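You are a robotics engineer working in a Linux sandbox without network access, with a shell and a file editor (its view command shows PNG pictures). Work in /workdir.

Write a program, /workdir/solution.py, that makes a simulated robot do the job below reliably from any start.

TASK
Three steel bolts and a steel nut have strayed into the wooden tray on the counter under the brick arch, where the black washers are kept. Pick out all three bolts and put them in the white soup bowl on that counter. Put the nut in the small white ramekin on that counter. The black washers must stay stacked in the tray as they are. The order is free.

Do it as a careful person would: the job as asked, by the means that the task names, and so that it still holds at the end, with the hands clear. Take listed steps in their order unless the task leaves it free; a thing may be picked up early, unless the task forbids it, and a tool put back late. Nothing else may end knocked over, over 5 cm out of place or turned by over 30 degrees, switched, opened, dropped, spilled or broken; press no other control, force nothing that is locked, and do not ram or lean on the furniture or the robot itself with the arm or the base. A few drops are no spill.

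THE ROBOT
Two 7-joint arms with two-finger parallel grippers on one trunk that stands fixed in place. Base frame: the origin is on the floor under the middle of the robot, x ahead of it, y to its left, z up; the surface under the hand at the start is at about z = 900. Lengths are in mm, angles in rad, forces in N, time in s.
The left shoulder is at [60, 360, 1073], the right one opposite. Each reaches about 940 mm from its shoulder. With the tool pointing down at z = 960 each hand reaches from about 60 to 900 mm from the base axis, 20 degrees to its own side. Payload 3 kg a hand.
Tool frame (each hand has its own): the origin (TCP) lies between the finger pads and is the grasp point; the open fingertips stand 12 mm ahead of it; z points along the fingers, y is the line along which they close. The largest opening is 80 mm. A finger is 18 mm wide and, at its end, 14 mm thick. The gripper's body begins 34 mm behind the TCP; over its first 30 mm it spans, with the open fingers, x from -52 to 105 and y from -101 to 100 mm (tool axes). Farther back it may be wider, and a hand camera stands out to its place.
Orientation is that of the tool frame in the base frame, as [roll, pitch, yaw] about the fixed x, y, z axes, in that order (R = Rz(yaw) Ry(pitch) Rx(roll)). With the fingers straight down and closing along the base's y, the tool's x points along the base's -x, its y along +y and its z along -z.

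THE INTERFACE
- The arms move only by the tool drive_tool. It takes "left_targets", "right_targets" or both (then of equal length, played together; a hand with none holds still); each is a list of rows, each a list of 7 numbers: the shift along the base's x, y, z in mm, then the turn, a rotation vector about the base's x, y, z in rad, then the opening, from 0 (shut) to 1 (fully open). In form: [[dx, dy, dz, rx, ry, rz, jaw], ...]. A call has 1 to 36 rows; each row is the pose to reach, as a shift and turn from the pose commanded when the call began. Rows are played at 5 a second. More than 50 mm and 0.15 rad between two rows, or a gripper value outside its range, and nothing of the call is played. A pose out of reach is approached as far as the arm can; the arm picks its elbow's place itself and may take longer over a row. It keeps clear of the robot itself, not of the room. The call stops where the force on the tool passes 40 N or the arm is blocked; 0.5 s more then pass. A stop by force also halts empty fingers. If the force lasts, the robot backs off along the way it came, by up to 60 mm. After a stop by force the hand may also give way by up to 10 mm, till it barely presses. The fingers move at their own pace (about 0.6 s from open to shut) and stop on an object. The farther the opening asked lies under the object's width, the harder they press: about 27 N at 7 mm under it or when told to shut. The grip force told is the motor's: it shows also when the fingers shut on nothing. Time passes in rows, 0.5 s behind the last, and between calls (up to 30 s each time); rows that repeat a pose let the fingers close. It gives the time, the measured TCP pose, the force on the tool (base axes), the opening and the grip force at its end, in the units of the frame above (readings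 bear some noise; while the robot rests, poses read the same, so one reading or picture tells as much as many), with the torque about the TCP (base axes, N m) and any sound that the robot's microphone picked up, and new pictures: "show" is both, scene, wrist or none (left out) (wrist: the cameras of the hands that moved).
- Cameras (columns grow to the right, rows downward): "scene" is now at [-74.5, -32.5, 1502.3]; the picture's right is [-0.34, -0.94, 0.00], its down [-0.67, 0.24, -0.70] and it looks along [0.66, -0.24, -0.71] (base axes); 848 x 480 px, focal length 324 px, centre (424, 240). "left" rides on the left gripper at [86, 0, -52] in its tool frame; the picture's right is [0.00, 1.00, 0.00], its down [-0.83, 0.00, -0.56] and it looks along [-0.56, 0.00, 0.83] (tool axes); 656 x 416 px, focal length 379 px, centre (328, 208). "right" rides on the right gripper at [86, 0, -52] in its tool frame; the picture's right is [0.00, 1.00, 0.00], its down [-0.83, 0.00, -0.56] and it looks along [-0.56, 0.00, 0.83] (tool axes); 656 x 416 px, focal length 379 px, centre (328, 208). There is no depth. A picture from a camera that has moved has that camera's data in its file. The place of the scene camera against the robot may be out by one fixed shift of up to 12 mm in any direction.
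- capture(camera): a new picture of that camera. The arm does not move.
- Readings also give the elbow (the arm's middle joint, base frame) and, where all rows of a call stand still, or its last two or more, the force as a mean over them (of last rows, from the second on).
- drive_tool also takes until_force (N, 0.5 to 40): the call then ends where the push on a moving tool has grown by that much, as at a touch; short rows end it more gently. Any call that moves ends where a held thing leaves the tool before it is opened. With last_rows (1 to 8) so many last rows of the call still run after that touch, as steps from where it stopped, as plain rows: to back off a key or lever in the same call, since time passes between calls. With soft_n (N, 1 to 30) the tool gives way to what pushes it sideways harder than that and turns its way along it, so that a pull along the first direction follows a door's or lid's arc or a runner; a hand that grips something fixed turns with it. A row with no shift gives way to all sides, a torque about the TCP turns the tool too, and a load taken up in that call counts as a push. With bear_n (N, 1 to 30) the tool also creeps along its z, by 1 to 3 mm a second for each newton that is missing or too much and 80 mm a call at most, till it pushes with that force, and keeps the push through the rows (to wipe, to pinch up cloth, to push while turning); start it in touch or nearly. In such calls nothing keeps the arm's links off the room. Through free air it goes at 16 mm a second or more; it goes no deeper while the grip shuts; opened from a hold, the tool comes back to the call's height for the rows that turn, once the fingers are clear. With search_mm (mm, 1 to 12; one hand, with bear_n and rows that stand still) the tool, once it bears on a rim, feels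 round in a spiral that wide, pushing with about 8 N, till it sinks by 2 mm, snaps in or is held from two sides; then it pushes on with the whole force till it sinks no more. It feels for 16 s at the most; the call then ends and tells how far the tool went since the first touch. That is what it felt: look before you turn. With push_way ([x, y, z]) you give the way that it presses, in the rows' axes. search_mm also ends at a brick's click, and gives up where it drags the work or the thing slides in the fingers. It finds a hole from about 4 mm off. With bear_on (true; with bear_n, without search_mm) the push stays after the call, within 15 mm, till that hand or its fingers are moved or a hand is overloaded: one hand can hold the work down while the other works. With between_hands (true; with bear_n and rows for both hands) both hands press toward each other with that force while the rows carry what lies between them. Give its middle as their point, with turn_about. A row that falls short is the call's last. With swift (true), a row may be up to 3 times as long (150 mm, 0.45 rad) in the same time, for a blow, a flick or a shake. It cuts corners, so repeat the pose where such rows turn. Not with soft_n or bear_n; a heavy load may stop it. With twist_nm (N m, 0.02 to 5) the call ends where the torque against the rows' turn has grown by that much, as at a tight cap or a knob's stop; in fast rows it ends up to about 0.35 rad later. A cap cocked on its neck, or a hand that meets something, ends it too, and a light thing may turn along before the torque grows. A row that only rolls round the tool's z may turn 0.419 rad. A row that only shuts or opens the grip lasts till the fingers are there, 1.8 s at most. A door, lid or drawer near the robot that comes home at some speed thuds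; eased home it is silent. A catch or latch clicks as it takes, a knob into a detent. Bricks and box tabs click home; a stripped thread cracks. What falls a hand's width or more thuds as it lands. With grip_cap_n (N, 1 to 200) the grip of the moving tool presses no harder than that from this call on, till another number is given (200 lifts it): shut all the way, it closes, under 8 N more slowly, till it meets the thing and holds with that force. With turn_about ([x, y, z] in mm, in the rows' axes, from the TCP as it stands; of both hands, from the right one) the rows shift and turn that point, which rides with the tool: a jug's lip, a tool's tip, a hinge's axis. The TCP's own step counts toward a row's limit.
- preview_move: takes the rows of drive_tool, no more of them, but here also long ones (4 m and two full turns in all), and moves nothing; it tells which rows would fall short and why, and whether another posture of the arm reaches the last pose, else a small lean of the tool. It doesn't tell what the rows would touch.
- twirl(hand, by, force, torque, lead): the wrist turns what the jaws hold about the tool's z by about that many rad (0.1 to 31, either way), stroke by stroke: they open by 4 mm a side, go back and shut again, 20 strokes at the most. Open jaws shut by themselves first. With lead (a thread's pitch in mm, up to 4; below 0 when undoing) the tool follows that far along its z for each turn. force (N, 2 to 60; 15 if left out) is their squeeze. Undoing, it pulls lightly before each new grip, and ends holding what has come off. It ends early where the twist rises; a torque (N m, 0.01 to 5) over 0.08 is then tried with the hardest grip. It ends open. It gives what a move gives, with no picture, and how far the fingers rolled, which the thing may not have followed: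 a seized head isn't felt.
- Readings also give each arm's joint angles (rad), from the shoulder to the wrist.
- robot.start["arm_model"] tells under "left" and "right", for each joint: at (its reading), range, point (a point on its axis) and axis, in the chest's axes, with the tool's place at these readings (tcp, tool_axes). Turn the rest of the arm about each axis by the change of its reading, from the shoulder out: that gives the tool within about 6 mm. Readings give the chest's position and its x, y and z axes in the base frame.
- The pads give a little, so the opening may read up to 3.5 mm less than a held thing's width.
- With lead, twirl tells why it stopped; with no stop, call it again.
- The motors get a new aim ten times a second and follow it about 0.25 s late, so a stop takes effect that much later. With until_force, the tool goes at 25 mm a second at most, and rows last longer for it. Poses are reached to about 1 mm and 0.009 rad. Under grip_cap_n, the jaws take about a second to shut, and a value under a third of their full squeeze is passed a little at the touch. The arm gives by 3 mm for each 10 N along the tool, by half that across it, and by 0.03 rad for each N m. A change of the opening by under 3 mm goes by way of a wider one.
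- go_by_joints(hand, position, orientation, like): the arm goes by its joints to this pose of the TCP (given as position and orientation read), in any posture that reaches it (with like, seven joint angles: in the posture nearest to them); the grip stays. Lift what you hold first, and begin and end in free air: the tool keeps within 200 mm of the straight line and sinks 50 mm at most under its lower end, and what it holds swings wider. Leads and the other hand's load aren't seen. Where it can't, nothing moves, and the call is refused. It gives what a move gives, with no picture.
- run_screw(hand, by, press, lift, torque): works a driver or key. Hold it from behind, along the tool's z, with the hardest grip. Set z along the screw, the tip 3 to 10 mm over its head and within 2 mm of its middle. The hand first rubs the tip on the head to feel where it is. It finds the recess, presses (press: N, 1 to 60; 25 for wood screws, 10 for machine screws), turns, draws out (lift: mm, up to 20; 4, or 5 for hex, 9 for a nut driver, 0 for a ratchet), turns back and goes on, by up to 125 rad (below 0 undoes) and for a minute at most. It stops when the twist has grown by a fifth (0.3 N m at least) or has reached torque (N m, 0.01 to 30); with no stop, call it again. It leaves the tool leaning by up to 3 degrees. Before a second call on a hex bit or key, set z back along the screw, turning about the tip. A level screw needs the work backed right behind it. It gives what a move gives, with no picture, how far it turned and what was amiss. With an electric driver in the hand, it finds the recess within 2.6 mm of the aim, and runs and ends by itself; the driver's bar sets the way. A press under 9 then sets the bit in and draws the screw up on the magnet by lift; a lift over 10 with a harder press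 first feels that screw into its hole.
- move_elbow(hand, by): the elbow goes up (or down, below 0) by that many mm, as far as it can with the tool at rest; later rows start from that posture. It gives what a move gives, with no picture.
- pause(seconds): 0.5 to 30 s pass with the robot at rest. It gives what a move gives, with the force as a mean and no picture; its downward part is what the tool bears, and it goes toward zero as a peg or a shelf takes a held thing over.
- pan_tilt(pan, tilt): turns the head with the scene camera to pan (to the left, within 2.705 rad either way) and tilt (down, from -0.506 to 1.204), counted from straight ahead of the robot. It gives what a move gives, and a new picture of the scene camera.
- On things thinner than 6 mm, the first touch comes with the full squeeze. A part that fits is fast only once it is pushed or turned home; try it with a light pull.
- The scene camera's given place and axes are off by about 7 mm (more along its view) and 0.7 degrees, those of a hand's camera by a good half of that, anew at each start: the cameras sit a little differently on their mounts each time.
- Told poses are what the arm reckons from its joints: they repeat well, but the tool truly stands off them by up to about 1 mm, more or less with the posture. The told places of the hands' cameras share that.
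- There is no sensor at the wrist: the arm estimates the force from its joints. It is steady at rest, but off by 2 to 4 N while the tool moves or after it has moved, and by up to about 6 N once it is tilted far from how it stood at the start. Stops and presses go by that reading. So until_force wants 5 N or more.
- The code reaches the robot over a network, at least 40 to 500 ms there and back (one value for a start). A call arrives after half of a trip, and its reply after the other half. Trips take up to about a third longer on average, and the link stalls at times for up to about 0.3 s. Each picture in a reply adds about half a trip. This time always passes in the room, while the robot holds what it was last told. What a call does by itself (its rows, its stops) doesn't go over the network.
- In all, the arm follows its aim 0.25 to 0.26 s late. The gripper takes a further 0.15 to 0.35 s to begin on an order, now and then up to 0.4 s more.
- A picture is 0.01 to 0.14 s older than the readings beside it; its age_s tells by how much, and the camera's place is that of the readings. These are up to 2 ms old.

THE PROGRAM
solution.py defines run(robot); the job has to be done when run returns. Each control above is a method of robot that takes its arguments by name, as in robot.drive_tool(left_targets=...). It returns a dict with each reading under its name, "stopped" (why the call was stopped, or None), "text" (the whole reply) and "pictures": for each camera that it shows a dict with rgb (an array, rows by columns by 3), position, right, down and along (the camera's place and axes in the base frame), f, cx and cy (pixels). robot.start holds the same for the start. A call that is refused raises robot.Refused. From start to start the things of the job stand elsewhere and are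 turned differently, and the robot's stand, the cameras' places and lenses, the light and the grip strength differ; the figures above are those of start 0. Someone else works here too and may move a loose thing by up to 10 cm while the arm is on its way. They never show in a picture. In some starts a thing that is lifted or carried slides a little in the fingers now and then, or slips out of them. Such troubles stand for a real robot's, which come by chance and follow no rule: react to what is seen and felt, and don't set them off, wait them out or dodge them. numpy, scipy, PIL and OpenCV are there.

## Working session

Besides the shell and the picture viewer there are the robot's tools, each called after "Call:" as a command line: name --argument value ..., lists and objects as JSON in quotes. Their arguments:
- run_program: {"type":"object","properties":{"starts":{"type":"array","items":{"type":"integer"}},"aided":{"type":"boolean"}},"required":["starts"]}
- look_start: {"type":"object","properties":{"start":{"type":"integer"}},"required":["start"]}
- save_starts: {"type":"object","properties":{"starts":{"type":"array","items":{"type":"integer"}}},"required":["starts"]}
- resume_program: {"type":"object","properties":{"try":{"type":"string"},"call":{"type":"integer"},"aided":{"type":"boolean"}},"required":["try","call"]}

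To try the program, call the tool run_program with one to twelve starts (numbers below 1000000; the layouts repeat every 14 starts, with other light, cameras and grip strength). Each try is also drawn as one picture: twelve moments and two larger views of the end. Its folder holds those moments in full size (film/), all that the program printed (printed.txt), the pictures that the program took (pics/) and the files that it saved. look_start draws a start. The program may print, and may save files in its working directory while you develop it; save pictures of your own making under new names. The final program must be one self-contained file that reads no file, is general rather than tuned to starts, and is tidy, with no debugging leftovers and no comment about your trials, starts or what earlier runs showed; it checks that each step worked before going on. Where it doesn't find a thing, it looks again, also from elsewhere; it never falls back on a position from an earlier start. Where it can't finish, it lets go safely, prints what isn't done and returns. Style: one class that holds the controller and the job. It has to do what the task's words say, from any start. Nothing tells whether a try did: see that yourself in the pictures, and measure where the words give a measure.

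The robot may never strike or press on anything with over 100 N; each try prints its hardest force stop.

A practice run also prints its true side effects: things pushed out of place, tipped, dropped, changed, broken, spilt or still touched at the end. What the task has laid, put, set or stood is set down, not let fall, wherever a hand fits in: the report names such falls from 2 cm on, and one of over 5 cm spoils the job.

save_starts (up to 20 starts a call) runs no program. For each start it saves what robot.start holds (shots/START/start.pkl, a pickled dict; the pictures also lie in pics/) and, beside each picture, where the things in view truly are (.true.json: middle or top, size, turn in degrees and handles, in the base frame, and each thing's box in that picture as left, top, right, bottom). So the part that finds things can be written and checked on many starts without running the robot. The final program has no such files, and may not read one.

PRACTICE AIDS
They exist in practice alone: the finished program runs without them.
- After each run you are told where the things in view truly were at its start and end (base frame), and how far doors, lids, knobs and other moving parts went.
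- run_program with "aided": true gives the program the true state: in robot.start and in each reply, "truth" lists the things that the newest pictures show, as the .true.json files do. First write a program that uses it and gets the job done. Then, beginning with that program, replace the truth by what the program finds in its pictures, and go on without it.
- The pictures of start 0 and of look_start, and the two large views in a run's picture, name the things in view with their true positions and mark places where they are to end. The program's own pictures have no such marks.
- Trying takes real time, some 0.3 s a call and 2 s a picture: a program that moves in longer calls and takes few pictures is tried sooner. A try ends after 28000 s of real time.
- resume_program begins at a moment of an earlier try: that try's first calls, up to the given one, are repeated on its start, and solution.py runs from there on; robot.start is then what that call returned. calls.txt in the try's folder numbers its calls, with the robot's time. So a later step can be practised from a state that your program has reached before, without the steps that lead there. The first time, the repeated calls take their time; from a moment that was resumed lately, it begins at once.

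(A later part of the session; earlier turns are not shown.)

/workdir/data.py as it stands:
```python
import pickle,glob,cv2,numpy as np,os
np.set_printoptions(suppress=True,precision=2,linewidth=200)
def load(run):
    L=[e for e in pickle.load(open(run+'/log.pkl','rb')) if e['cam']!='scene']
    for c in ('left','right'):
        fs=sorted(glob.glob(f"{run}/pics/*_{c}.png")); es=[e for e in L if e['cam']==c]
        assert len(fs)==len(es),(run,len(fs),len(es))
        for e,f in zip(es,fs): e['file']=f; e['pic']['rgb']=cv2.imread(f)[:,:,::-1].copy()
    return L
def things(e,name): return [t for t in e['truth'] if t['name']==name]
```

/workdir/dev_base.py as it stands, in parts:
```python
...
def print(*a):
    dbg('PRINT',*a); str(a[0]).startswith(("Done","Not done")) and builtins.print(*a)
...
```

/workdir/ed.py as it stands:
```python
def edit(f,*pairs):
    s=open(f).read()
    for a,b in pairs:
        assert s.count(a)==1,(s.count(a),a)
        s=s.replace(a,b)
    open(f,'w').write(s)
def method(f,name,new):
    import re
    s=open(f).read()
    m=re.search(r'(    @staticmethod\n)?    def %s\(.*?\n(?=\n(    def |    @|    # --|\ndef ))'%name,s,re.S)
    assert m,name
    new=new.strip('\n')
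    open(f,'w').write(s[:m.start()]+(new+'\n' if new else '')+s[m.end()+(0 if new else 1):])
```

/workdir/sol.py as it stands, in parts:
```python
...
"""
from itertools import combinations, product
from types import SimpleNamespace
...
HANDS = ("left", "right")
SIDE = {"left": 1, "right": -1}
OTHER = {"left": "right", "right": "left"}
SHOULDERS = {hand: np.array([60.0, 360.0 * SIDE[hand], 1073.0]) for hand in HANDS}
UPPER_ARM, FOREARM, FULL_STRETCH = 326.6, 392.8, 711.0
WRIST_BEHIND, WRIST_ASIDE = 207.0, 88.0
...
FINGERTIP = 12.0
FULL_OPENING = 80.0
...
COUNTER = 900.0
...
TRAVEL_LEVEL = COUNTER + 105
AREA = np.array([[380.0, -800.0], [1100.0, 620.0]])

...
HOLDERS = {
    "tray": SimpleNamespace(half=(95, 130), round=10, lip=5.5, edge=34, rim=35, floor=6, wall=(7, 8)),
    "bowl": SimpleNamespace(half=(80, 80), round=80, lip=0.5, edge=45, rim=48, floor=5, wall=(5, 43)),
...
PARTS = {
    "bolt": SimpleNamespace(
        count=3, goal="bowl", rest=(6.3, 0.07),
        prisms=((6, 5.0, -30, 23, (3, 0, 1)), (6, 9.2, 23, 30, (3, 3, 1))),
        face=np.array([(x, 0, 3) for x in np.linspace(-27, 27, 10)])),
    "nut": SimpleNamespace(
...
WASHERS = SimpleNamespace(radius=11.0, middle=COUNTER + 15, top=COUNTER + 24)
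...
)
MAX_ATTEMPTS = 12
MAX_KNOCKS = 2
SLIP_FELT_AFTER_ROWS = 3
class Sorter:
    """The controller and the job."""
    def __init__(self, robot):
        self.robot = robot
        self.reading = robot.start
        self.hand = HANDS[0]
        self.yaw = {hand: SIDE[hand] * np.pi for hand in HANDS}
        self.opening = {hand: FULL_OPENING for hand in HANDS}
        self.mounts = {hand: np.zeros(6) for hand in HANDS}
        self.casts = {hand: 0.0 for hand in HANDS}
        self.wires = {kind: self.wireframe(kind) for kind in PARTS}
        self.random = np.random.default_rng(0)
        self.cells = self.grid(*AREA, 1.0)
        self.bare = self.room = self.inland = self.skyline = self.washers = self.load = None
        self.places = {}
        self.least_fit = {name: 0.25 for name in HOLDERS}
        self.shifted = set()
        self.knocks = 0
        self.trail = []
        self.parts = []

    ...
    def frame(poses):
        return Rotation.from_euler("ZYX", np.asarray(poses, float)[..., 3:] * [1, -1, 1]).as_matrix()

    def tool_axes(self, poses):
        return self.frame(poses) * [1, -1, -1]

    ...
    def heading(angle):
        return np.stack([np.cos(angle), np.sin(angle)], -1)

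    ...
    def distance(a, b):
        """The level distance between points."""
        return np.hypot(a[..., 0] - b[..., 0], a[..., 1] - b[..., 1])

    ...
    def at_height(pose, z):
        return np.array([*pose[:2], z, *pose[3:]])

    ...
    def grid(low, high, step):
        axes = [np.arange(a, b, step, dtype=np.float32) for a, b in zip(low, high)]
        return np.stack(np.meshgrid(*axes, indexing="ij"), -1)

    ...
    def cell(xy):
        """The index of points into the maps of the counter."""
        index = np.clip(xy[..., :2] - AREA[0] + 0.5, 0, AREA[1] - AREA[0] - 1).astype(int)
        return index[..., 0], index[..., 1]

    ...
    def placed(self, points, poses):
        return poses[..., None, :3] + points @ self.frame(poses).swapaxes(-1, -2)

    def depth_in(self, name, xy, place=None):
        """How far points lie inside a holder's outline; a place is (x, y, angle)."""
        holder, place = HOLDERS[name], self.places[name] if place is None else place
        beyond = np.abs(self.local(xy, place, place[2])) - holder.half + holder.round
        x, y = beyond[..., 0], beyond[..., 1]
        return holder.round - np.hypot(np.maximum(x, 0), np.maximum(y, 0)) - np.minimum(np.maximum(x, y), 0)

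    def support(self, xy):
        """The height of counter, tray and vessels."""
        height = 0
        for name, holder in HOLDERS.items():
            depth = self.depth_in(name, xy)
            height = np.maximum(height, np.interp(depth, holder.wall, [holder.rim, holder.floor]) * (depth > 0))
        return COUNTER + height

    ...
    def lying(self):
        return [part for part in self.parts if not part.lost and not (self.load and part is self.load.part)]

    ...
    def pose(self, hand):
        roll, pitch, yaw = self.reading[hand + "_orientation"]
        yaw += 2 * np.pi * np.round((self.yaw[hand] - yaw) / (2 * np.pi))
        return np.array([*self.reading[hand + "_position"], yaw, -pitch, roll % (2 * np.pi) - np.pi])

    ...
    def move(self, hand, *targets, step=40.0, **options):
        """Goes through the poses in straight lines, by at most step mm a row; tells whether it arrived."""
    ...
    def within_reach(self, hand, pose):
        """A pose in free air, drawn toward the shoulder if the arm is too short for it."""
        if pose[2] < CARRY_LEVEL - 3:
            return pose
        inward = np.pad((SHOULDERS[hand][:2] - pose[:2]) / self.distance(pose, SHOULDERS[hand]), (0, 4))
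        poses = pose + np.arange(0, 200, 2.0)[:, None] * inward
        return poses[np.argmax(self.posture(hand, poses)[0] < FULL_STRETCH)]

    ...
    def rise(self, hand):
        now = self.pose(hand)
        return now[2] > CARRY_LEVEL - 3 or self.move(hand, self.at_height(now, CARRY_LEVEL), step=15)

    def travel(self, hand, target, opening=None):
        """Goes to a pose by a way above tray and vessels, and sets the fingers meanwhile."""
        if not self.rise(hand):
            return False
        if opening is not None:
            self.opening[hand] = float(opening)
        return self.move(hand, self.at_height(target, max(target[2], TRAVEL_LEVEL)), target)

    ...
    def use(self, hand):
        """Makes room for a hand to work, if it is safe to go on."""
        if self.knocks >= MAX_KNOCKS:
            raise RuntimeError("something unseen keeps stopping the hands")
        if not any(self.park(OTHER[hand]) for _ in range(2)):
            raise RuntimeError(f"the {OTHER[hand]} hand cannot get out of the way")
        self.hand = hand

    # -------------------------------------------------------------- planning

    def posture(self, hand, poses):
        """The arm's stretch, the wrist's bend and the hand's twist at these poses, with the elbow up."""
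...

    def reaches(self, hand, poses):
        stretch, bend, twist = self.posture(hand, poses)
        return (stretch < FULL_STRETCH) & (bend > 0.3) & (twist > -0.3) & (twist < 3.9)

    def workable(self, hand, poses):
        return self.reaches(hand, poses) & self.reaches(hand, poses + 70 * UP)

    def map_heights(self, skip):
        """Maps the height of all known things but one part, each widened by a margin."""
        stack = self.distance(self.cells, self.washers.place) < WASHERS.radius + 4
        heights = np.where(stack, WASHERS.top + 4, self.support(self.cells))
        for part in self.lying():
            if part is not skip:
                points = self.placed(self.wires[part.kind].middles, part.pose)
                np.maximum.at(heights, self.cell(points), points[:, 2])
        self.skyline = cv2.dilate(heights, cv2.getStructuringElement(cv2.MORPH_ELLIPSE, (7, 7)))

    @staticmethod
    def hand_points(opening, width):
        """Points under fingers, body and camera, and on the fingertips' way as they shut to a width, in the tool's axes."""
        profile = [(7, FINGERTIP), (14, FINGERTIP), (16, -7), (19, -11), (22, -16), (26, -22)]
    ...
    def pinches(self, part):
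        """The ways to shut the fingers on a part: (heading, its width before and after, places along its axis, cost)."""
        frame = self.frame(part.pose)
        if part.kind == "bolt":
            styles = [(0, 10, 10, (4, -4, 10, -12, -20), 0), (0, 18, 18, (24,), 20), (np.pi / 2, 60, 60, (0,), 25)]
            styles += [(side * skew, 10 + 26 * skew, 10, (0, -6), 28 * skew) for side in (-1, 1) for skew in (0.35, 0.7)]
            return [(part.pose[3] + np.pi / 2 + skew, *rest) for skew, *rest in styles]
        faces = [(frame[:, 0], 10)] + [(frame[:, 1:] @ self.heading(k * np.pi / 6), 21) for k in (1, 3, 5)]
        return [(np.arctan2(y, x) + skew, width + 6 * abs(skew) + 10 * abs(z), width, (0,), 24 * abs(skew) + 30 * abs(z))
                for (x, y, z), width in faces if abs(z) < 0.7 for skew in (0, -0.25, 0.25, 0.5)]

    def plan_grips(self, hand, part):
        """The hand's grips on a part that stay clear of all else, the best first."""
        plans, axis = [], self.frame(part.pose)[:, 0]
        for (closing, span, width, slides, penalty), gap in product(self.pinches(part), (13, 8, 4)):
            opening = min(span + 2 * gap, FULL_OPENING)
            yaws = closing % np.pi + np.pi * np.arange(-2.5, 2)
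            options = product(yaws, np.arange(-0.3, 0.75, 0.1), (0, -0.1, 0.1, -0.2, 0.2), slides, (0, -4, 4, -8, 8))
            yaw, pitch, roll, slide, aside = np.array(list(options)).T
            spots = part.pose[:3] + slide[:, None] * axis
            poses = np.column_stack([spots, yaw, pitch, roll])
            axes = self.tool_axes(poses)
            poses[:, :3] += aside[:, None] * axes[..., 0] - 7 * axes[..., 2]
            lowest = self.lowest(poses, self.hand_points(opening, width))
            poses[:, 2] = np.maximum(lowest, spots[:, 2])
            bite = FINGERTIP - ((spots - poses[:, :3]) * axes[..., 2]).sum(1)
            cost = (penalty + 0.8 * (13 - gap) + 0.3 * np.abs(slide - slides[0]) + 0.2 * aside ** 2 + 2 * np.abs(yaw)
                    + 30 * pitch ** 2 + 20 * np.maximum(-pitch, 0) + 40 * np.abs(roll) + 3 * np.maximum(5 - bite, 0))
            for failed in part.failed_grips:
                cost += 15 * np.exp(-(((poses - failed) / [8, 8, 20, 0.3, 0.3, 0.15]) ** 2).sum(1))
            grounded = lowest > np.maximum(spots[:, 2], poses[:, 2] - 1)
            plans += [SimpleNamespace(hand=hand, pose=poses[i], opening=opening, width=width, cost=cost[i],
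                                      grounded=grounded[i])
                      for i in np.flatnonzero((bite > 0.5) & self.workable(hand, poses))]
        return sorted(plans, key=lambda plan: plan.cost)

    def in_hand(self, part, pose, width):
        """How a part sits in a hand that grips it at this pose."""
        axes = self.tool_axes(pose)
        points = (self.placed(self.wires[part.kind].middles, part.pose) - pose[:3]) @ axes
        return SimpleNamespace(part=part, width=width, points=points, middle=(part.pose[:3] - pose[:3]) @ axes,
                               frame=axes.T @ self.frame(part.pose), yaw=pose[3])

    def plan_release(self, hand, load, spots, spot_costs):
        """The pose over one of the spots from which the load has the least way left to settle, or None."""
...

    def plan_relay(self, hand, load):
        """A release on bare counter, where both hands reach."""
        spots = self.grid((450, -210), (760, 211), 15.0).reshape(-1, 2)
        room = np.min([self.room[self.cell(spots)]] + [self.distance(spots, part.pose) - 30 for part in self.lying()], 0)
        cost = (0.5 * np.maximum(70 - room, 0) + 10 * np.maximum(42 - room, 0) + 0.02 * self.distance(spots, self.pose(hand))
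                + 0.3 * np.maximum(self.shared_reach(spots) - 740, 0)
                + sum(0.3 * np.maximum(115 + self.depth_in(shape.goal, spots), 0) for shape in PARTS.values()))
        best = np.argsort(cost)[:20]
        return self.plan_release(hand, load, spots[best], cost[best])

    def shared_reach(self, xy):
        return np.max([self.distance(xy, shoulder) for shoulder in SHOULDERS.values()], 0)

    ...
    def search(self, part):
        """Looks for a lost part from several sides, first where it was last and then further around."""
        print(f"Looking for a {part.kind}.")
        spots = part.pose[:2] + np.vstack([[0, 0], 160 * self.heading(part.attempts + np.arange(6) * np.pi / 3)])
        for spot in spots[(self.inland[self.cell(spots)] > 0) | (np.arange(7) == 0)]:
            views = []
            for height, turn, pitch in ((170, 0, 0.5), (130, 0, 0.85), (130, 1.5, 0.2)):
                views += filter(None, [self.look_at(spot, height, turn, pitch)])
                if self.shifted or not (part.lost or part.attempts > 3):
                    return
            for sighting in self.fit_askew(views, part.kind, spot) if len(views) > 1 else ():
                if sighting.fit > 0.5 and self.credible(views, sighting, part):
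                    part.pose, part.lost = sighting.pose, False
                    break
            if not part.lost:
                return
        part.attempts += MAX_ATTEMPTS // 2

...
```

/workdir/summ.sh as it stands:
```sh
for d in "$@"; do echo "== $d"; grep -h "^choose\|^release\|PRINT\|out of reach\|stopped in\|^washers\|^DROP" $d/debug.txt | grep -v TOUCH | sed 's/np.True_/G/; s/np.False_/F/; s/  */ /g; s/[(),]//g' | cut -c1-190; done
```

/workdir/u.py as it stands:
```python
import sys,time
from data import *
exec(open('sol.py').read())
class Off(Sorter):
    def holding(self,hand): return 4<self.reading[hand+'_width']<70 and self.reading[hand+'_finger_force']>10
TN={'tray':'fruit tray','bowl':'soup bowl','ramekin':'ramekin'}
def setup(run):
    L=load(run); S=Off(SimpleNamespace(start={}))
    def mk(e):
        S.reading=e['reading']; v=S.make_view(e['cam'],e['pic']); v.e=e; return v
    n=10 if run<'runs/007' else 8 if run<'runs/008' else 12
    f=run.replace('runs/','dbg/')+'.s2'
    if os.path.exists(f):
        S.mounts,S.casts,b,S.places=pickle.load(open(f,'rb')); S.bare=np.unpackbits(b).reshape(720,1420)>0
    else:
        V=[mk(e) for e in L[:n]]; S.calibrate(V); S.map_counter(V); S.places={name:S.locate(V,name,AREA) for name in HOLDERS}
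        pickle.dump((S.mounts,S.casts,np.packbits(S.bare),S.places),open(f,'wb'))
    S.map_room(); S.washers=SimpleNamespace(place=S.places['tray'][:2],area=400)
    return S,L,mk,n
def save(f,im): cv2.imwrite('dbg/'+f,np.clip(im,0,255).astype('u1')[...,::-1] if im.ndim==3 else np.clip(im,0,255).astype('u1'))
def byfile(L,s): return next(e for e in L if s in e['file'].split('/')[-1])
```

```bash
cd /workdir && cat > e3.py <<'EOF'
from ed import *
f='sol.py'
method(f,'park','''
    def cramp(self, hand):
        """How far upper arm or forearm have rolled away from the plain elbow-up posture."""
        return np.abs(self.reading[hand + "_joint angles"])[[2, 4]].max()

    def park(self, hand):
        """Brings a hand up and out to its own side and straightens the arm there; tells whether it is there."""
        now, rest = self.pose(hand), REST * [1, SIDE[hand], 1, SIDE[hand], 1, 1]
        if np.linalg.norm((now - rest)[:3]) > 40 and self.rise(hand):
            self.move(hand, self.at_height(now + 0.2 * (rest - now), max(now[2], COUNTER + 190)), rest)
        if self.cramp(hand) > 0.5 and self.pose(hand)[2] > COUNTER + 180:
            with suppress(self.robot.Refused):
                self.reading = self.robot.go_by_joints(hand=hand, position=rest[:3].tolist(), like=REST_JOINTS,
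                                                       orientation=[np.pi, -float(rest[4]), float(rest[3])])
                self.yaw[hand] = rest[3]
        return np.linalg.norm((self.pose(hand) - rest)[:3]) <= 40
''')
edit(f,
("from itertools import","from contextlib import suppress\nfrom itertools import"),
("AREA = np.array(","REST = np.array([520, 540, COUNTER + 360, 0.5, 0.2, 0])\nREST_JOINTS = [-0.35, -0.33, 0.0, 2.0, 0.0, 1.3, -3.0]\nAREA = np.array("),
("""            raise RuntimeError(f"the {OTHER[hand]} hand cannot get out of the way")
""","""            raise RuntimeError(f"the {OTHER[hand]} hand cannot get out of the way")
        if self.cramp(hand) > 1.0 and not self.load:
            self.park(hand)
"""),
("((170, 0, 0.5), (130, 0, 0.85), (130, 1.5, 0.2))","((170, 0, 0.5), (130, 0, 0.15), (130, 2.0, 0.2))"),
("wall=(7, 8)","wall=(6, 7)"),
("self.posture(hand, poses)[0] < FULL_STRETCH","np.linalg.norm(self.wrist(hand, poses), axis=1) < FULL_STRETCH"),
("self.inland = self.skyline = self.washers","self.inland = self.skylines = self.washers"),
)
method(f,'posture','''
    def wrist(self, hand, poses):
        """Where the wrist is at these poses, from the shoulder."""
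        along = self.tool_axes(poses)[..., 2]
        arm = poses[:, :3] - WRIST_BEHIND * along - SHOULDERS[hand]
        across = arm - (arm * along).sum(1, keepdims=True) * along
        return arm - WRIST_ASIDE * across / np.linalg.norm(across, axis=1, keepdims=True)
''')
method(f,'reaches','''
    def reaches(self, hand, poses):
        """Whether the arm gets to these poses with the elbow up, the wrist bent down and the hand's twist in range."""
        x, y, z = self.wrist(hand, poses).T
        stretch, bearing = np.sqrt(x * x + y * y + z * z), np.arctan2(y, x)
        fold = np.arccos(np.clip((stretch ** 2 + FOREARM ** 2 - UPPER_ARM ** 2) / (2 * stretch * FOREARM), -1, 1))
        slope = np.arcsin(z / stretch) - fold - 0.21
        forearm = np.column_stack([np.cos(slope)[:, None] * self.heading(bearing), np.sin(slope)])
        x, y, z = np.einsum("ni,nij->jn", forearm, self.tool_axes(poses))
        skew = (np.arctan2(y, x) - poses[:, 3] + bearing + np.pi) % (2 * np.pi) - np.pi
        twist = SIDE[hand] * (poses[:, 3] - bearing + skew)
        return (stretch < FULL_STRETCH) & (z < np.cos(0.3)) & (np.abs(skew) < 0.9) & (twist > -0.3) & (twist < 3.9)
''')
method(f,'map_heights','''
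    def map_heights(self, skip):
        """Maps the height of all known things but one part, widened by each of the margins."""
        stack = self.distance(self.cells, self.washers.place) < WASHERS.radius + 5
        heights = np.where(stack, WASHERS.top + 4, self.support(self.cells))
        for part in self.lying():
            if part is not skip:
                points = self.placed(self.wires[part.kind].middles, part.pose)
                for offset in product((-1, 0, 1), repeat=2):
                    np.maximum.at(heights, self.cell(points[:, :2] + offset), points[:, 2])
        self.skylines = {margin: cv2.dilate(heights, cv2.getStructuringElement(cv2.MORPH_ELLIPSE, [2 * margin + 1] * 2))
                         for margin in (WIDE_MARGIN, TIGHT_MARGIN)}
''')
method(f,'lowest','''
    def lowest(self, poses, points, margin=WIDE_MARGIN):
        """For each pose, the least height of the tool at which these points of it stay clear."""
        offsets = points @ self.tool_axes(poses).swapaxes(1, 2)
        return (self.skylines[margin][self.cell(poses[:, None, :3] + offsets)] - offsets[..., 2]).max(1) + 2
''')
method(f,'plan_grips','''
    def plan_grips(self, hand, part):
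        """The hand's grips on a part that stay clear of all else, the best first."""
        plans, axis = [], self.frame(part.pose)[:, 0]
        for (closing, span, width, slides, penalty), (gap, margin, squeeze) in product(self.pinches(part), CLEARANCES):
            opening = min(span + 2 * gap, FULL_OPENING)
            options = product(closing % np.pi + np.pi * np.arange(-2.5, 2), np.arange(-0.3, 0.75, 0.1),
                              (0, -0.1, 0.1, -0.2, 0.2), slides, (0,) if len(slides) > 1 else (0, -2.5, 2.5, -5, 5))
            yaw, pitch, roll, slide, aside = np.array(list(options)).T
            spots = part.pose[:3] + slide[:, None] * axis
            poses = np.column_stack([spots, yaw, pitch, roll])
            axes = self.tool_axes(poses)
            poses[:, :3] += aside[:, None] * axes[..., 0] - 7 * axes[..., 2]
            lowest = self.lowest(poses, self.hand_points(opening, width), margin)
            poses[:, 2] = np.maximum(lowest, spots[:, 2])
            bite = FINGERTIP - ((spots - poses[:, :3]) * axes[..., 2]).sum(1)
            cost = (penalty + squeeze + 0.3 * np.abs(slide - slides[0]) + 0.3 * aside ** 2 + 2 * np.abs(yaw)
                    + 30 * pitch ** 2 + 20 * np.maximum(-pitch, 0) + 40 * np.abs(roll) + 3 * np.maximum(5 - bite, 0))
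            for failed in part.failed_grips:
                cost += 15 * np.exp(-(((poses - failed) / [8, 8, 20, 0.3, 0.3, 0.15]) ** 2).sum(1))
            plans += [SimpleNamespace(hand=hand, pose=poses[i], opening=opening, width=width, cost=cost[i],
                                      grounded=lowest[i] > spots[i, 2])
                      for i in np.flatnonzero((bite > 0.5) & self.workable(hand, poses))]
        return sorted(plans, key=lambda plan: plan.cost)
''')
method(f,'plan_relay','''
    def plan_relay(self, hand, load):
        """A release on bare counter, away from its border, where both hands reach."""
        spots = self.grid((450, -270), (790, 271), 15.0).reshape(-1, 2)
        gaps = [self.distance(spots, part.pose) - 30 for part in self.lying()]
        room, inland = np.min([self.room[self.cell(spots)], *gaps], 0), self.inland[self.cell(spots)]
        cost = (0.5 * np.maximum(70 - room, 0) + 10 * np.maximum(42 - room, 0) + 0.7 * np.maximum(110 - inland, 0)
                + 0.02 * self.distance(spots, self.pose(hand)) + 0.3 * np.maximum(self.shared_reach(spots) - 740, 0)
                + sum(0.3 * np.maximum(115 + self.depth_in(shape.goal, spots), 0) for shape in PARTS.values()))
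        best = np.argsort(cost)[:40]
        return self.plan_release(hand, load, spots[best], cost[best])
''')
edit(f,("MAX_ATTEMPTS = 12\n","""# How closely a grip is planned: (the gap between each finger and the part, the margin round other things, its cost).
WIDE_MARGIN, TIGHT_MARGIN = 3, 1
CLEARANCES = ((13, WIDE_MARGIN, 0), (8, WIDE_MARGIN, 4), (4, WIDE_MARGIN, 7), (4, TIGHT_MARGIN, 14))
MAX_ATTEMPTS = 12
"""),
("(side * skew, 10 + 26 * skew, 10, (0, -6), 28 * skew)","(side * skew, 10 + 26 * skew, 10, (0, -6, 6, -14), 28 * skew)"))
EOF
python3 e3.py
cat > t12.py <<'EOF'
from u import *
import glob
np.set_printoptions(suppress=True,precision=2,linewidth=200)
ims=[]
for r in ['008_start0','009_start29','009_start30','011_start31','009_start32','008_start5','009_start34','009_start35','009_start36','009_start37','010_start38','010_start39','010_start40','011_start41']:
    S,L,mk,n=setup('runs/'+r)
    t=S.places['tray']
    part=SimpleNamespace(kind='bolt',pose=np.array([t[0]+40,t[1]+60,912.3,0,.07,0]),lost=False,attempts=0,failed_grips=[])
    S.parts=[part]; S.map_heights(part)
    t0=time.time(); g=S.plan_grips('left',part)[0]; dt=time.time()-t0
    S.reading={'left_position':g.pose[:3],'left_orientation':[np.pi,0,0]}; S.yaw['left']=0
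    p=S.plan_relay('left',S.in_hand(part,g.pose,10))
    c=S.cell(p.pose)
    print(r,t[:2],S.places['bowl'][:2],'relay',p.pose[:5],'room %.0f inland %.0f reach %.0f'%(S.room[c],S.inland[c],S.shared_reach(p.pose)),'%.1f'%dt)
EOF
python3 t12.py
```

```text
008_start0 [742.5  94.5] [ 782. -218.] relay [ 633.99 -105.    916.12   -0.      0.  ] room 65 inland 115 reach 739 0.6
009_start29 [792.   94.5] [ 879. -281.] relay [ 678.29 -105.    916.96   -0.      0.1 ] room 73 inland 112 reach 774 0.9
009_start30 [742.5 195. ] [790. -86.] relay [633.99  -0.   916.12  -0.     0.  ] room 69 inland 116 reach 678 0.7
011_start31 [742.5 144. ] [ 646. -168.] relay [633.99 -30.   916.12  -0.     0.  ] room 49 inland 115 reach 694 0.6
009_start32 [792.   94.5] [ 641. -182.] relay [648.29  90.   916.96  -0.     0.1 ] room 50 inland 81 reach 741 0.9
008_start5 [692.  96.] [ 565. -395.] relay [ 603.99 -120.    916.12   -0.      0.  ] room 68 inland 128 reach 725 0.9
009_start34 [742.5 145.5] [ 835. -200.] relay [663.99 -60.   916.12  -0.     0.  ] room 72 inland 146 reach 736 0.9
009_start35 [692.   94.5] [ 705. -192.] relay [ 588.99 -105.    916.12   -0.      0.  ] room 65 inland 122 reach 704 0.7
009_start36 [692.  145.5] [658. -87.] relay [558.99 165.   916.12  -0.     0.  ] room 38 inland 93 reach 724 0.9
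009_start37 [792.  193.5] [ 919. -191.] relay [678.99  -0.   916.12  -0.     0.  ] room 69 inland 148 reach 716 0.9
010_start38 [790.5  94.5] [ 853. -208.] relay [ 678.29 -105.    916.96   -0.      0.1 ] room 67 inland 112 reach 774 1.2
010_start39 [742.5 145.5] [ 669. -116.] relay [603.99 150.   916.12  -0.     0.  ] room 44 inland 88 reach 746 1.0
010_start40 [741.5  94.5] [ 757. -188.] relay [633.99 -75.   916.12  -0.     0.  ] room 43 inland 116 reach 720 1.1
011_start41 [741.5  94.5] [ 612. -156.] relay [603.99  45.   916.12  -0.     0.  ] room 43 inland 87 reach 678 1.1
```

```bash
cd /workdir && sed -n 215,226p runs/011_start41/calls.txt | cut -c1-120; cat sol.py > solution.py; cat >> solution.py <<'EOF'
def run(robot):
    s=Sorter(robot); s.yaw={'left':0.,'right':0.}
    s.reading=robot.pause(seconds=.5)
    def show(t): print(t,s.reading['time_s'],*[(h,s.pose(h).round(2).tolist(),s.reading[h+'_joint angles'],s.reading[h+'_width']) for h in HANDS],sep='\n  ')
    show('before')
    s.use('left'); show('after'); print(s.reading['text'][:200], s.reading['text'][-300:])
    print(s.travel('left',np.array([600,-155,976,0,.1,0]))); show('moved')
EOF
```

```text
215 551.1 s capture
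216 554.3 s drive_tool
217 554.4 s capture
218 560.4 s drive_tool
219 560.5 s capture
220 576.5 s drive_tool
221 576.6 s capture
222 579.8 s drive_tool
223 579.9 s capture
224 584.5 s drive_tool
225 584.6 s capture
226 599.7 s drive_tool
```

Call:
resume_program --try "runs/011_start41" --call 155 --aided true

```text
start 41: the program ran to its end; ended at 428 s after 6 calls; force stops 0; side effects: bolt was dropped, not set down; bolt was dropped, not set down; bolt was let fall 6 cm into its place; bolt was let fall 6 cm into its place; picture: runs/012_start41/film.png
truly, at the start (base frame, mm): bolt middle [782.0, 155.0, 912.0], turned 180.0 degrees; soup bowl middle [612.0, -156.0, 924.0], turned -12.0 degrees; bolt middle [702.0, 35.0, 912.0], turned 180.0 degrees; bolt middle [782.0, 35.0, 912.0], turned 180.0 degrees; nut middle [702.0, 155.0, 911.0], turned 180.0 degrees; ramekin middle [623.0, -404.0, 925.0], turned 130.0 degrees; tap washer middle [742.0, 95.0, 909.0], turned 180.0 degrees; tap washer middle [742.0, 95.0, 915.0], turned 180.0 degrees; tap washer middle [742.0, 95.0, 921.0], turned 180.0 degrees; fruit tray middle [742.0, 95.0, 917.0], turned 180.0 degrees; batter jug middle [659.0, 402.0, 955.0], turned 150.0 degrees; wafer iron switch middle [860.0, 332.0, 927.0], turned to -11.0 degrees (shut -11.0, open 11.0)
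truly, at the end (base frame, mm): bolt middle [589.0, -50.0, 906.0], turned 150.0 degrees; soup bowl middle [612.0, -156.0, 924.0], turned -12.0 degrees; bolt middle [606.0, -162.0, 911.0], turned -129.0 degrees; bolt middle [598.0, -175.0, 919.0], turned 142.0 degrees; ramekin middle [623.0, -404.0, 925.0], turned 130.0 degrees; tap washer middle [736.0, 95.0, 921.0], turned -179.0 degrees; fruit tray middle [725.0, 93.0, 917.0], turned -179.0 degrees; floury clay dish middle [1010.0, -40.0, 912.0], turned 180.0 degrees
truly, parts that move: wafer iron switch turns from -11 (shut) to 11 (open) degrees: -11 at the start, -11 to -11 on the way, -11 at the end; wafer iron lid turns from 0 (shut) to 92 (open) degrees: -0 at the start, -0 to -0 on the way, -0 at the end; blender dial turns from 0 (shut) to 100 (open) degrees: 0 at the start, 0 to 0 on the way, 0 at the end; air fryer heat knob turns from 0 (shut) to 150 (open) degrees: 0 at the start, 0 to 0 on the way, 0 at the end
before
  411.0
  ('left', [577.4, -43.7, 960.7, -0.53, 0.1, -0.0], [2.724, -1.302, -1.569, 1.758, -1.377, 1.452, -2.33], 35.8)
  ('right', [519.6, -539.8, 1260.2, -0.5, 0.2, 0.0], [-1.253, -0.459, 0.7, 1.979, 0.318, 1.328, -3.264], 80.0)
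after
  422.7
  ('left', [519.6, 540.0, 1260.3, 0.49, 0.2, 0.0], [-0.368, -0.326, 0.005, 1.99, -0.031, 1.279, -3.004], 80.0)
  ('right', [520.3, -539.9, 1260.2, -0.5, 0.2, -0.0], [-0.375, -0.326, 0.009, 1.988, -0.024, 1.281, -3.004], 80.0)
time_s: 422.7
left_position: [519.6, 540.0, 1260.3]
left_orientation: [-3.137, -0.201, 0.494]
left_ft_force: [0.9, 0.1, 1.1]
left_wrist_torque: [-0.01, 0.06, -0.32]
left_width: 80.0
left_finger_force: 8, -0.11, -0.23]
right_width: 80.0
right_finger_force: 0.1
right_joint angles: [-0.375, -0.326, 0.009, 1.988, -0.024, 1.281, -3.004]
right_elbow: [38.9, -350.9, 1398.8]
chest position: [0.1, -0.0, 1073.0]
chest axes: [[1.0, 0.0, 0.0], [0.0, 1.0, 0.0], [0.0, 0.0, 1.0]]
head pan, tilt: [-0.161, 0.731]
True
moved
  427.5
  ('left', [600.3, -155.1, 975.4, 0.0, 0.1, -0.0], [0.389, 0.752, 0.552, 1.328, -0.49, 1.115, -2.126], 80.0)
  ('right', [520.4, -539.6, 1260.0, -0.5, 0.2, -0.0], [-0.374, -0.326, 0.009, 1.988, -0.024, 1.281, -3.002], 80.0)
```

```bash
cd /workdir && bash summ.sh runs/009_start32 | cut -c1-150; cat sol.py dev_base.py dev_u.py dev_s.py > solution.py
```

```text
== runs/009_start32
washers [792. 94.] 380 [ 0.5 -1.5]
choose bolt [752.19 34.23 912.3 -0. 0.07 0. ] 'left' [756.18 34.21 920.  -0.  0.  0. ] 36 1.3 G 2.8
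PRINT The bolt does not lie as planned for; starting over.
choose bolt [735.39 85.51 912.3 0.12 0.07 0. ] 'left' [739.35 85.97 920.  0.12 0.  0. ] 36 1.5 G 4.8
release [ 638.82 -168.69 921.47 0.3 0. 0. ] fall 2.9 pile 2.9
choose bolt [831.4 33.81 912.3 -0.01 0.07 0. ] 'left' [837.14 33.77 922.12 -0.01 0.3  0. ] 36 9.5 G 3.1
release [ 648.24 -198.25 925.77 0.15 0.2 0. ] fall 5.9 pile 4.6
choose nut [752.46 153.24 911. 0. 1.57 0. ] 'right' [753.29 153.72 922.56 0.53 0.4  0. ] 47.0 17.7 G 2.5
release [ 849.56 -205.94 931.01 0.45 0.1 0. ] fall 12.6 pile 5.0
choose bolt [830.37 155.36 912.3 0. 0.07 0. ] 'left' [833.67 155.37 920.84 0.  0.1  0. ] 36 4.2 G 2.7
release [ 644.2 -180.48 931.11 0.3 0.2 0. ] fall 12.1 pile 10.2
washers [792. 94.] 383 [ 0.5 -1.5]
PRINT Done: the bolts and the nut are in their vessels.
```

Call:
run_program --starts '[42,43,47,49,50,55]' --aided true

```text
start 42: the program ran to its end; ended at 976 s after 229 calls; force stops 0; side effects: bolt was dropped, not set down; bolt was let fall 6 cm into its place; picture: runs/013_start42/film.png
truly, at the start (base frame, mm): bolt middle [782.0, 155.0, 912.0], turned 180.0 degrees; soup bowl middle [782.0, -218.0, 924.0], turned 160.0 degrees; bolt middle [702.0, 35.0, 912.0], turned 180.0 degrees; bolt middle [782.0, 35.0, 912.0], turned 180.0 degrees; nut middle [702.0, 155.0, 911.0], turned -180.0 degrees; ramekin middle [786.0, -386.0, 925.0], turned 95.0 degrees; tap washer middle [742.0, 95.0, 909.0], turned -180.0 degrees; tap washer middle [742.0, 95.0, 915.0], turned 180.0 degrees; tap washer middle [742.0, 95.0, 921.0], turned 180.0 degrees; batter jug middle [659.0, 402.0, 955.0], turned 150.0 degrees; fruit tray middle [742.0, 95.0, 917.0], turned -180.0 degrees; wafer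 iron switch middle [860.0, 332.0, 927.0], turned to -11.0 degrees (shut -11.0, open 11.0)
truly, at the end (base frame, mm): bolt middle [781.0, -236.0, 911.0], turned -171.0 degrees; soup bowl middle [782.0, -218.0, 924.0], turned 159.0 degrees; bolt middle [782.0, -205.0, 911.0], turned 180.0 degrees; bolt middle [778.0, -161.0, 906.0], turned 176.0 degrees; nut middle [788.0, -383.0, 909.0], turned 162.0 degrees; ramekin middle [786.0, -385.0, 925.0], turned 95.0 degrees; tap washer middle [742.0, 95.0, 921.0], turned -180.0 degrees; batter jug middle [659.0, 402.0, 955.0], turned 150.0 degrees
truly, parts that move: wafer iron switch turns from -11 (shut) to 11 (open) degrees: -11 at the start, -11 to -11 on the way, -11 at the end; wafer iron lid turns from 0 (shut) to 92 (open) degrees: -0 at the start, -0 to -0 on the way, -0 at the end; air fryer heat knob turns from 0 (shut) to 150 (open) degrees: 0 at the start, 0 to 0 on the way, 0 at the end; air fryer timer turns from 0 (shut) to 240 (open) degrees: 0 at the start, 0 to 0 on the way, 0 at the end; blender dial turns from 0 (shut) to 100 (open) degrees: 0 at the start, 0 to 0 on the way, 0 at the end
Not done: a bolt was not seen in the bowl.

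start 43: the program ran to its end; ended at 611 s after 180 calls; force stops 0; side effects: none; picture: runs/013_start43/film.png
truly, at the start (base frame, mm): bolt middle [832.0, 155.0, 912.0], turned 180.0 degrees; soup bowl middle [878.0, -280.0, 924.0], turned 24.0 degrees; bolt middle [752.0, 35.0, 912.0], turned 180.0 degrees; bolt middle [832.0, 35.0, 912.0], turned 180.0 degrees; nut middle [752.0, 155.0, 911.0], turned -180.0 degrees; ramekin middle [807.0, -481.0, 925.0], turned 60.0 degrees; tap washer middle [792.0, 95.0, 909.0], turned -180.0 degrees; tap washer middle [792.0, 95.0, 915.0], turned 180.0 degrees; tap washer middle [792.0, 95.0, 921.0], turned 180.0 degrees; batter jug middle [709.0, 402.0, 955.0], turned 150.0 degrees; fruit tray middle [792.0, 95.0, 917.0], turned -180.0 degrees
truly, at the end (base frame, mm): bolt middle [879.0, -294.0, 911.0], turned 174.0 degrees; soup bowl middle [878.0, -280.0, 924.0], turned 24.0 degrees; bolt middle [825.0, -17.0, 912.0], turned 174.0 degrees; ramekin middle [807.0, -481.0, 925.0], turned 60.0 degrees; tap washer middle [792.0, 95.0, 921.0], turned -180.0 degrees; batter jug middle [709.0, 402.0, 955.0], turned 150.0 degrees
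truly, parts that move: wafer iron switch turns from -11 (shut) to 11 (open) degrees: -11 at the start, -11 to -11 on the way, -11 at the end; wafer iron lid turns from 0 (shut) to 92 (open) degrees: -0 at the start, -0 to -0 on the way, -0 at the end; blender dial turns from 0 (shut) to 100 (open) degrees: 0 at the start, 0 to 0 on the way, 0 at the end; air fryer heat knob turns from 0 (shut) to 150 (open) degrees: 0 at the start, 0 to 0 on the way, 0 at the end; air fryer basket slides from 0 (shut) to 160 (open) mm: 0 at the start, 0 to 0 on the way, 0 at the end; air fryer timer turns from 0 (shut) to 240 (open) degrees: 0 at the start, 0 to 0 on the way, 0 at the end
Not done: a bolt is not in the bowl.

start 47: the program ran to its end; ended at 768 s after 223 calls; force stops 0; side effects: none; picture: runs/013_start47/film.png
truly, at the start (base frame, mm): bolt middle [732.0, 155.0, 912.0], turned 180.0 degrees; soup bowl middle [566.0, -395.0, 924.0], turned 110.0 degrees; bolt middle [652.0, 35.0, 912.0], turned 180.0 degrees; bolt middle [732.0, 35.0, 912.0], turned 180.0 degrees; nut middle [652.0, 155.0, 911.0], turned -180.0 degrees; ramekin middle [802.0, -291.0, 925.0], turned -122.0 degrees; tap washer middle [692.0, 95.0, 909.0], turned -180.0 degrees; tap washer middle [692.0, 95.0, 915.0], turned 180.0 degrees; tap washer middle [692.0, 95.0, 921.0], turned 180.0 degrees; batter jug middle [609.0, 402.0, 955.0], turned 150.0 degrees; fruit tray middle [692.0, 95.0, 917.0], turned -180.0 degrees; wafer iron switch middle [810.0, 332.0, 927.0], turned to -11.0 degrees (shut -11.0, open 11.0)
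truly, at the end (base frame, mm): bolt middle [591.0, -439.0, 919.0], turned -134.0 degrees; soup bowl middle [600.0, -442.0, 924.0], turned 114.0 degrees; bolt middle [604.0, -432.0, 911.0], turned 153.0 degrees; bolt middle [588.0, -455.0, 911.0], turned 137.0 degrees; ramekin middle [802.0, -291.0, 925.0], turned -122.0 degrees; tap washer middle [692.0, 95.0, 909.0], turned 180.0 degrees; tap washer middle [692.0, 95.0, 915.0], turned 180.0 degrees; tap washer middle [692.0, 95.0, 921.0], turned 180.0 degrees; batter jug middle [609.0, 402.0, 955.0], turned 150.0 degrees; air fryer heat knob middle [830.0, -812.0, 1135.0], turned to 0.0 degrees (shut 0.0, open 150.0); blender lid middle [950.0, -585.0, 1267.0], turned -118.0 degrees; blender dial middle [870.0, -542.0, 987.0], turned to 0.0 degrees (shut 0.0, open 100.0)
truly, parts that move: wafer iron switch turns from -11 (shut) to 11 (open) degrees: -11 at the start, -11 to -11 on the way, -11 at the end; wafer iron lid turns from 0 (shut) to 92 (open) degrees: -0 at the start, -0 to -0 on the way, -0 at the end; scale pan slides from 0 (shut) to 20 (open) mm: 0 at the start, 0 to 0 on the way, 0 at the end; scale needle turns from 0 (shut) to 365 (open) degrees: 0 at the start, 0 to 0 on the way, 0 at the end; air fryer heat knob turns from 0 (shut) to 150 (open) degrees: 0 at the start, 0 to 0 on the way, 0 at the end; blender dial turns from 0 (shut) to 100 (open) degrees: 0 at the start, 0 to 0 on the way, 0 at the end
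Done: the bolts and the nut are in their vessels.

start 49: the program ran to its end; ended at 364 s after 157 calls; force stops 0; side effects: none; picture: runs/013_start49/film.png
truly, at the start (base frame, mm): bolt middle [732.0, 155.0, 912.0], turned 180.0 degrees; soup bowl middle [705.0, -191.0, 924.0], turned 73.0 degrees; bolt middle [652.0, 35.0, 912.0], turned 180.0 degrees; bolt middle [732.0, 35.0, 912.0], turned 180.0 degrees; nut middle [652.0, 155.0, 911.0], turned 180.0 degrees; ramekin middle [695.0, -399.0, 925.0], turned 17.0 degrees; tap washer middle [692.0, 95.0, 909.0], turned 180.0 degrees; tap washer middle [692.0, 95.0, 915.0], turned 180.0 degrees; tap washer middle [692.0, 95.0, 921.0], turned 180.0 degrees; batter jug middle [609.0, 402.0, 955.0], turned 150.0 degrees; fruit tray middle [692.0, 95.0, 917.0], turned 180.0 degrees; wafer iron switch middle [810.0, 332.0, 927.0], turned to -11.0 degrees (shut -11.0, open 11.0); wafer iron lid middle [936.0, 320.0, 977.0], turned to -0.0 degrees (shut 0.0, open 92.0); blender dial middle [870.0, -543.0, 987.0], turned to 0.0 degrees (shut 0.0, open 100.0)
truly, at the end (base frame, mm): bolt middle [698.0, -194.0, 920.0], turned 128.0 degrees; soup bowl middle [705.0, -191.0, 924.0], turned 74.0 degrees; bolt middle [700.0, -177.0, 911.0], turned -166.0 degrees; bolt middle [705.0, -203.0, 911.0], turned -172.0 degrees; nut middle [693.0, -401.0, 909.0], turned 163.0 degrees; ramekin middle [695.0, -399.0, 925.0], turned 17.0 degrees; tap washer middle [692.0, 95.0, 921.0], turned 180.0 degrees; batter jug middle [609.0, 402.0, 955.0], turned 150.0 degrees; air fryer heat knob middle [830.0, -813.0, 1135.0], turned to 0.0 degrees (shut 0.0, open 150.0); blender lid middle [950.0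, -585.0, 1267.0], turned -118.0 degrees; blender dial middle [870.0, -543.0, 987.0], turned to 0.0 degrees (shut 0.0, open 100.0)
truly, parts that move: wafer iron switch turns from -11 (shut) to 11 (open) degrees: -11 at the start, -11 to -11 on the way, -11 at the end; wafer iron lid turns from 0 (shut) to 92 (open) degrees: -0 at the start, -0 to -0 on the way, -0 at the end; blender dial turns from 0 (shut) to 100 (open) degrees: 0 at the start, 0 to 0 on the way, 0 at the end; scale pan slides from 0 (shut) to 20 (open) mm: 0 at the start, 0 to 0 on the way, 0 at the end; scale needle turns from 0 (shut) to 365 (open) degrees: 0 at the start, 0 to 0 on the way, 0 at the end; air fryer heat knob turns from 0 (shut) to 150 (open) degrees: 0 at the start, 0 to 0 on the way, 0 at the end
Done: the bolts and the nut are in their vessels.

start 50: the program ran to its end; ended at 443 s after 143 calls; force stops 0; side effects: bolt was dropped, not set down; bolt was let fall 4 cm into its place; bolt was let fall 6 cm into its place; picture: runs/013_start50/film.png
truly, at the start (base frame, mm): bolt middle [732.0, 205.0, 912.0], turned 180.0 degrees; soup bowl middle [657.0, -87.0, 924.0], turned -4.0 degrees; bolt middle [652.0, 85.0, 912.0], turned 180.0 degrees; bolt middle [732.0, 85.0, 912.0], turned 180.0 degrees; nut middle [652.0, 205.0, 911.0], turned 180.0 degrees; ramekin middle [601.0, -291.0, 925.0], turned -64.0 degrees; tap washer middle [692.0, 145.0, 909.0], turned 180.0 degrees; tap washer middle [692.0, 145.0, 915.0], turned 180.0 degrees; tap washer middle [692.0, 145.0, 921.0], turned 180.0 degrees; batter jug middle [609.0, 452.0, 955.0], turned 150.0 degrees; fruit tray middle [692.0, 145.0, 917.0], turned 180.0 degrees
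truly, at the end (base frame, mm): bolt middle [677.0, -15.0, 906.0], turned 152.0 degrees; soup bowl middle [658.0, -88.0, 924.0], turned -4.0 degrees; bolt middle [656.0, -71.0, 911.0], turned -179.0 degrees; bolt middle [659.0, -89.0, 911.0], turned 168.0 degrees; nut middle [601.0, -292.0, 909.0], turned 168.0 degrees; ramekin middle [601.0, -291.0, 925.0], turned -64.0 degrees; tap washer middle [692.0, 145.0, 921.0], turned 180.0 degrees; batter jug middle [609.0, 452.0, 955.0], turned 150.0 degrees; air fryer heat knob middle [830.0, -763.0, 1135.0], turned to 0.0 degrees (shut 0.0, open 150.0); air fryer timer middle [800.0, -829.0, 1135.0], turned to 0.0 degrees (shut 0.0, open 240.0); blender lid middle [950.0, -535.0, 1267.0], turned -118.0 degrees; blender dial middle [870.0, -493.0, 987.0], turned to 0.0 degrees (shut 0.0, open 100.0)
truly, parts that move: wafer iron switch turns from -11 (shut) to 11 (open) degrees: -11 at the start, -11 to -11 on the way, -11 at the end; wafer iron lid turns from 0 (shut) to 92 (open) degrees: -0 at the start, -0 to -0 on the way, -0 at the end; blender dial turns from 0 (shut) to 100 (open) degrees: 0 at the start, 0 to 0 on the way, 0 at the end; air fryer heat knob turns from 0 (shut) to 150 (open) degrees: 0 at the start, 0 to 0 on the way, 0 at the end; air fryer timer turns from 0 (shut) to 240 (open) degrees: 0 at the start, 0 to 0 on the way, 0 at the end
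Done: the bolts and the nut are in their vessels.

start 55: the program ran to its end; ended at 589 s after 159 calls; force stops 0; side effects: bolt was let fall 5 cm into its place; picture: runs/013_start55/film.png
truly, at the start (base frame, mm): bolt middle [782.0, 155.0, 912.0], turned 180.0 degrees; soup bowl middle [612.0, -156.0, 924.0], turned -12.0 degrees; bolt middle [702.0, 35.0, 912.0], turned 180.0 degrees; bolt middle [782.0, 35.0, 912.0], turned 180.0 degrees; nut middle [702.0, 155.0, 911.0], turned -180.0 degrees; ramekin middle [623.0, -404.0, 925.0], turned 130.0 degrees; tap washer middle [742.0, 95.0, 909.0], turned -180.0 degrees; tap washer middle [742.0, 95.0, 915.0], turned 180.0 degrees; tap washer middle [742.0, 95.0, 921.0], turned 180.0 degrees; batter jug middle [659.0, 402.0, 955.0], turned 150.0 degrees; fruit tray middle [742.0, 95.0, 917.0], turned -180.0 degrees; wafer iron switch middle [860.0, 332.0, 927.0], turned to -11.0 degrees (shut -11.0, open 11.0); wafer iron lid middle [986.0, 320.0, 977.0], turned to -0.0 degrees (shut 0.0, open 92.0)
truly, at the end (base frame, mm): bolt middle [625.0, -150.0, 911.0], turned -60.0 degrees; soup bowl middle [612.0, -156.0, 924.0], turned -12.0 degrees; bolt middle [685.0, -7.0, 912.0], turned 174.0 degrees; bolt middle [597.0, -167.0, 911.0], turned 133.0 degrees; nut middle [624.0, -404.0, 914.0], turned -176.0 degrees; ramekin middle [623.0, -404.0, 925.0], turned 130.0 degrees; tap washer middle [742.0, 95.0, 921.0], turned -180.0 degrees; batter jug middle [659.0, 402.0, 955.0], turned 150.0 degrees
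truly, parts that move: wafer iron switch turns from -11 (shut) to 11 (open) degrees: -11 at the start, -11 to -11 on the way, -11 at the end; wafer iron lid turns from 0 (shut) to 92 (open) degrees: -0 at the start, -0 to -0 on the way, -0 at the end; blender dial turns from 0 (shut) to 100 (open) degrees: 0 at the start, 0 to 0 on the way, 0 at the end; air fryer heat knob turns from 0 (shut) to 150 (open) degrees: 0 at the start, 0 to 0 on the way, 0 at the end
Not done: a bolt is not in the bowl.
```

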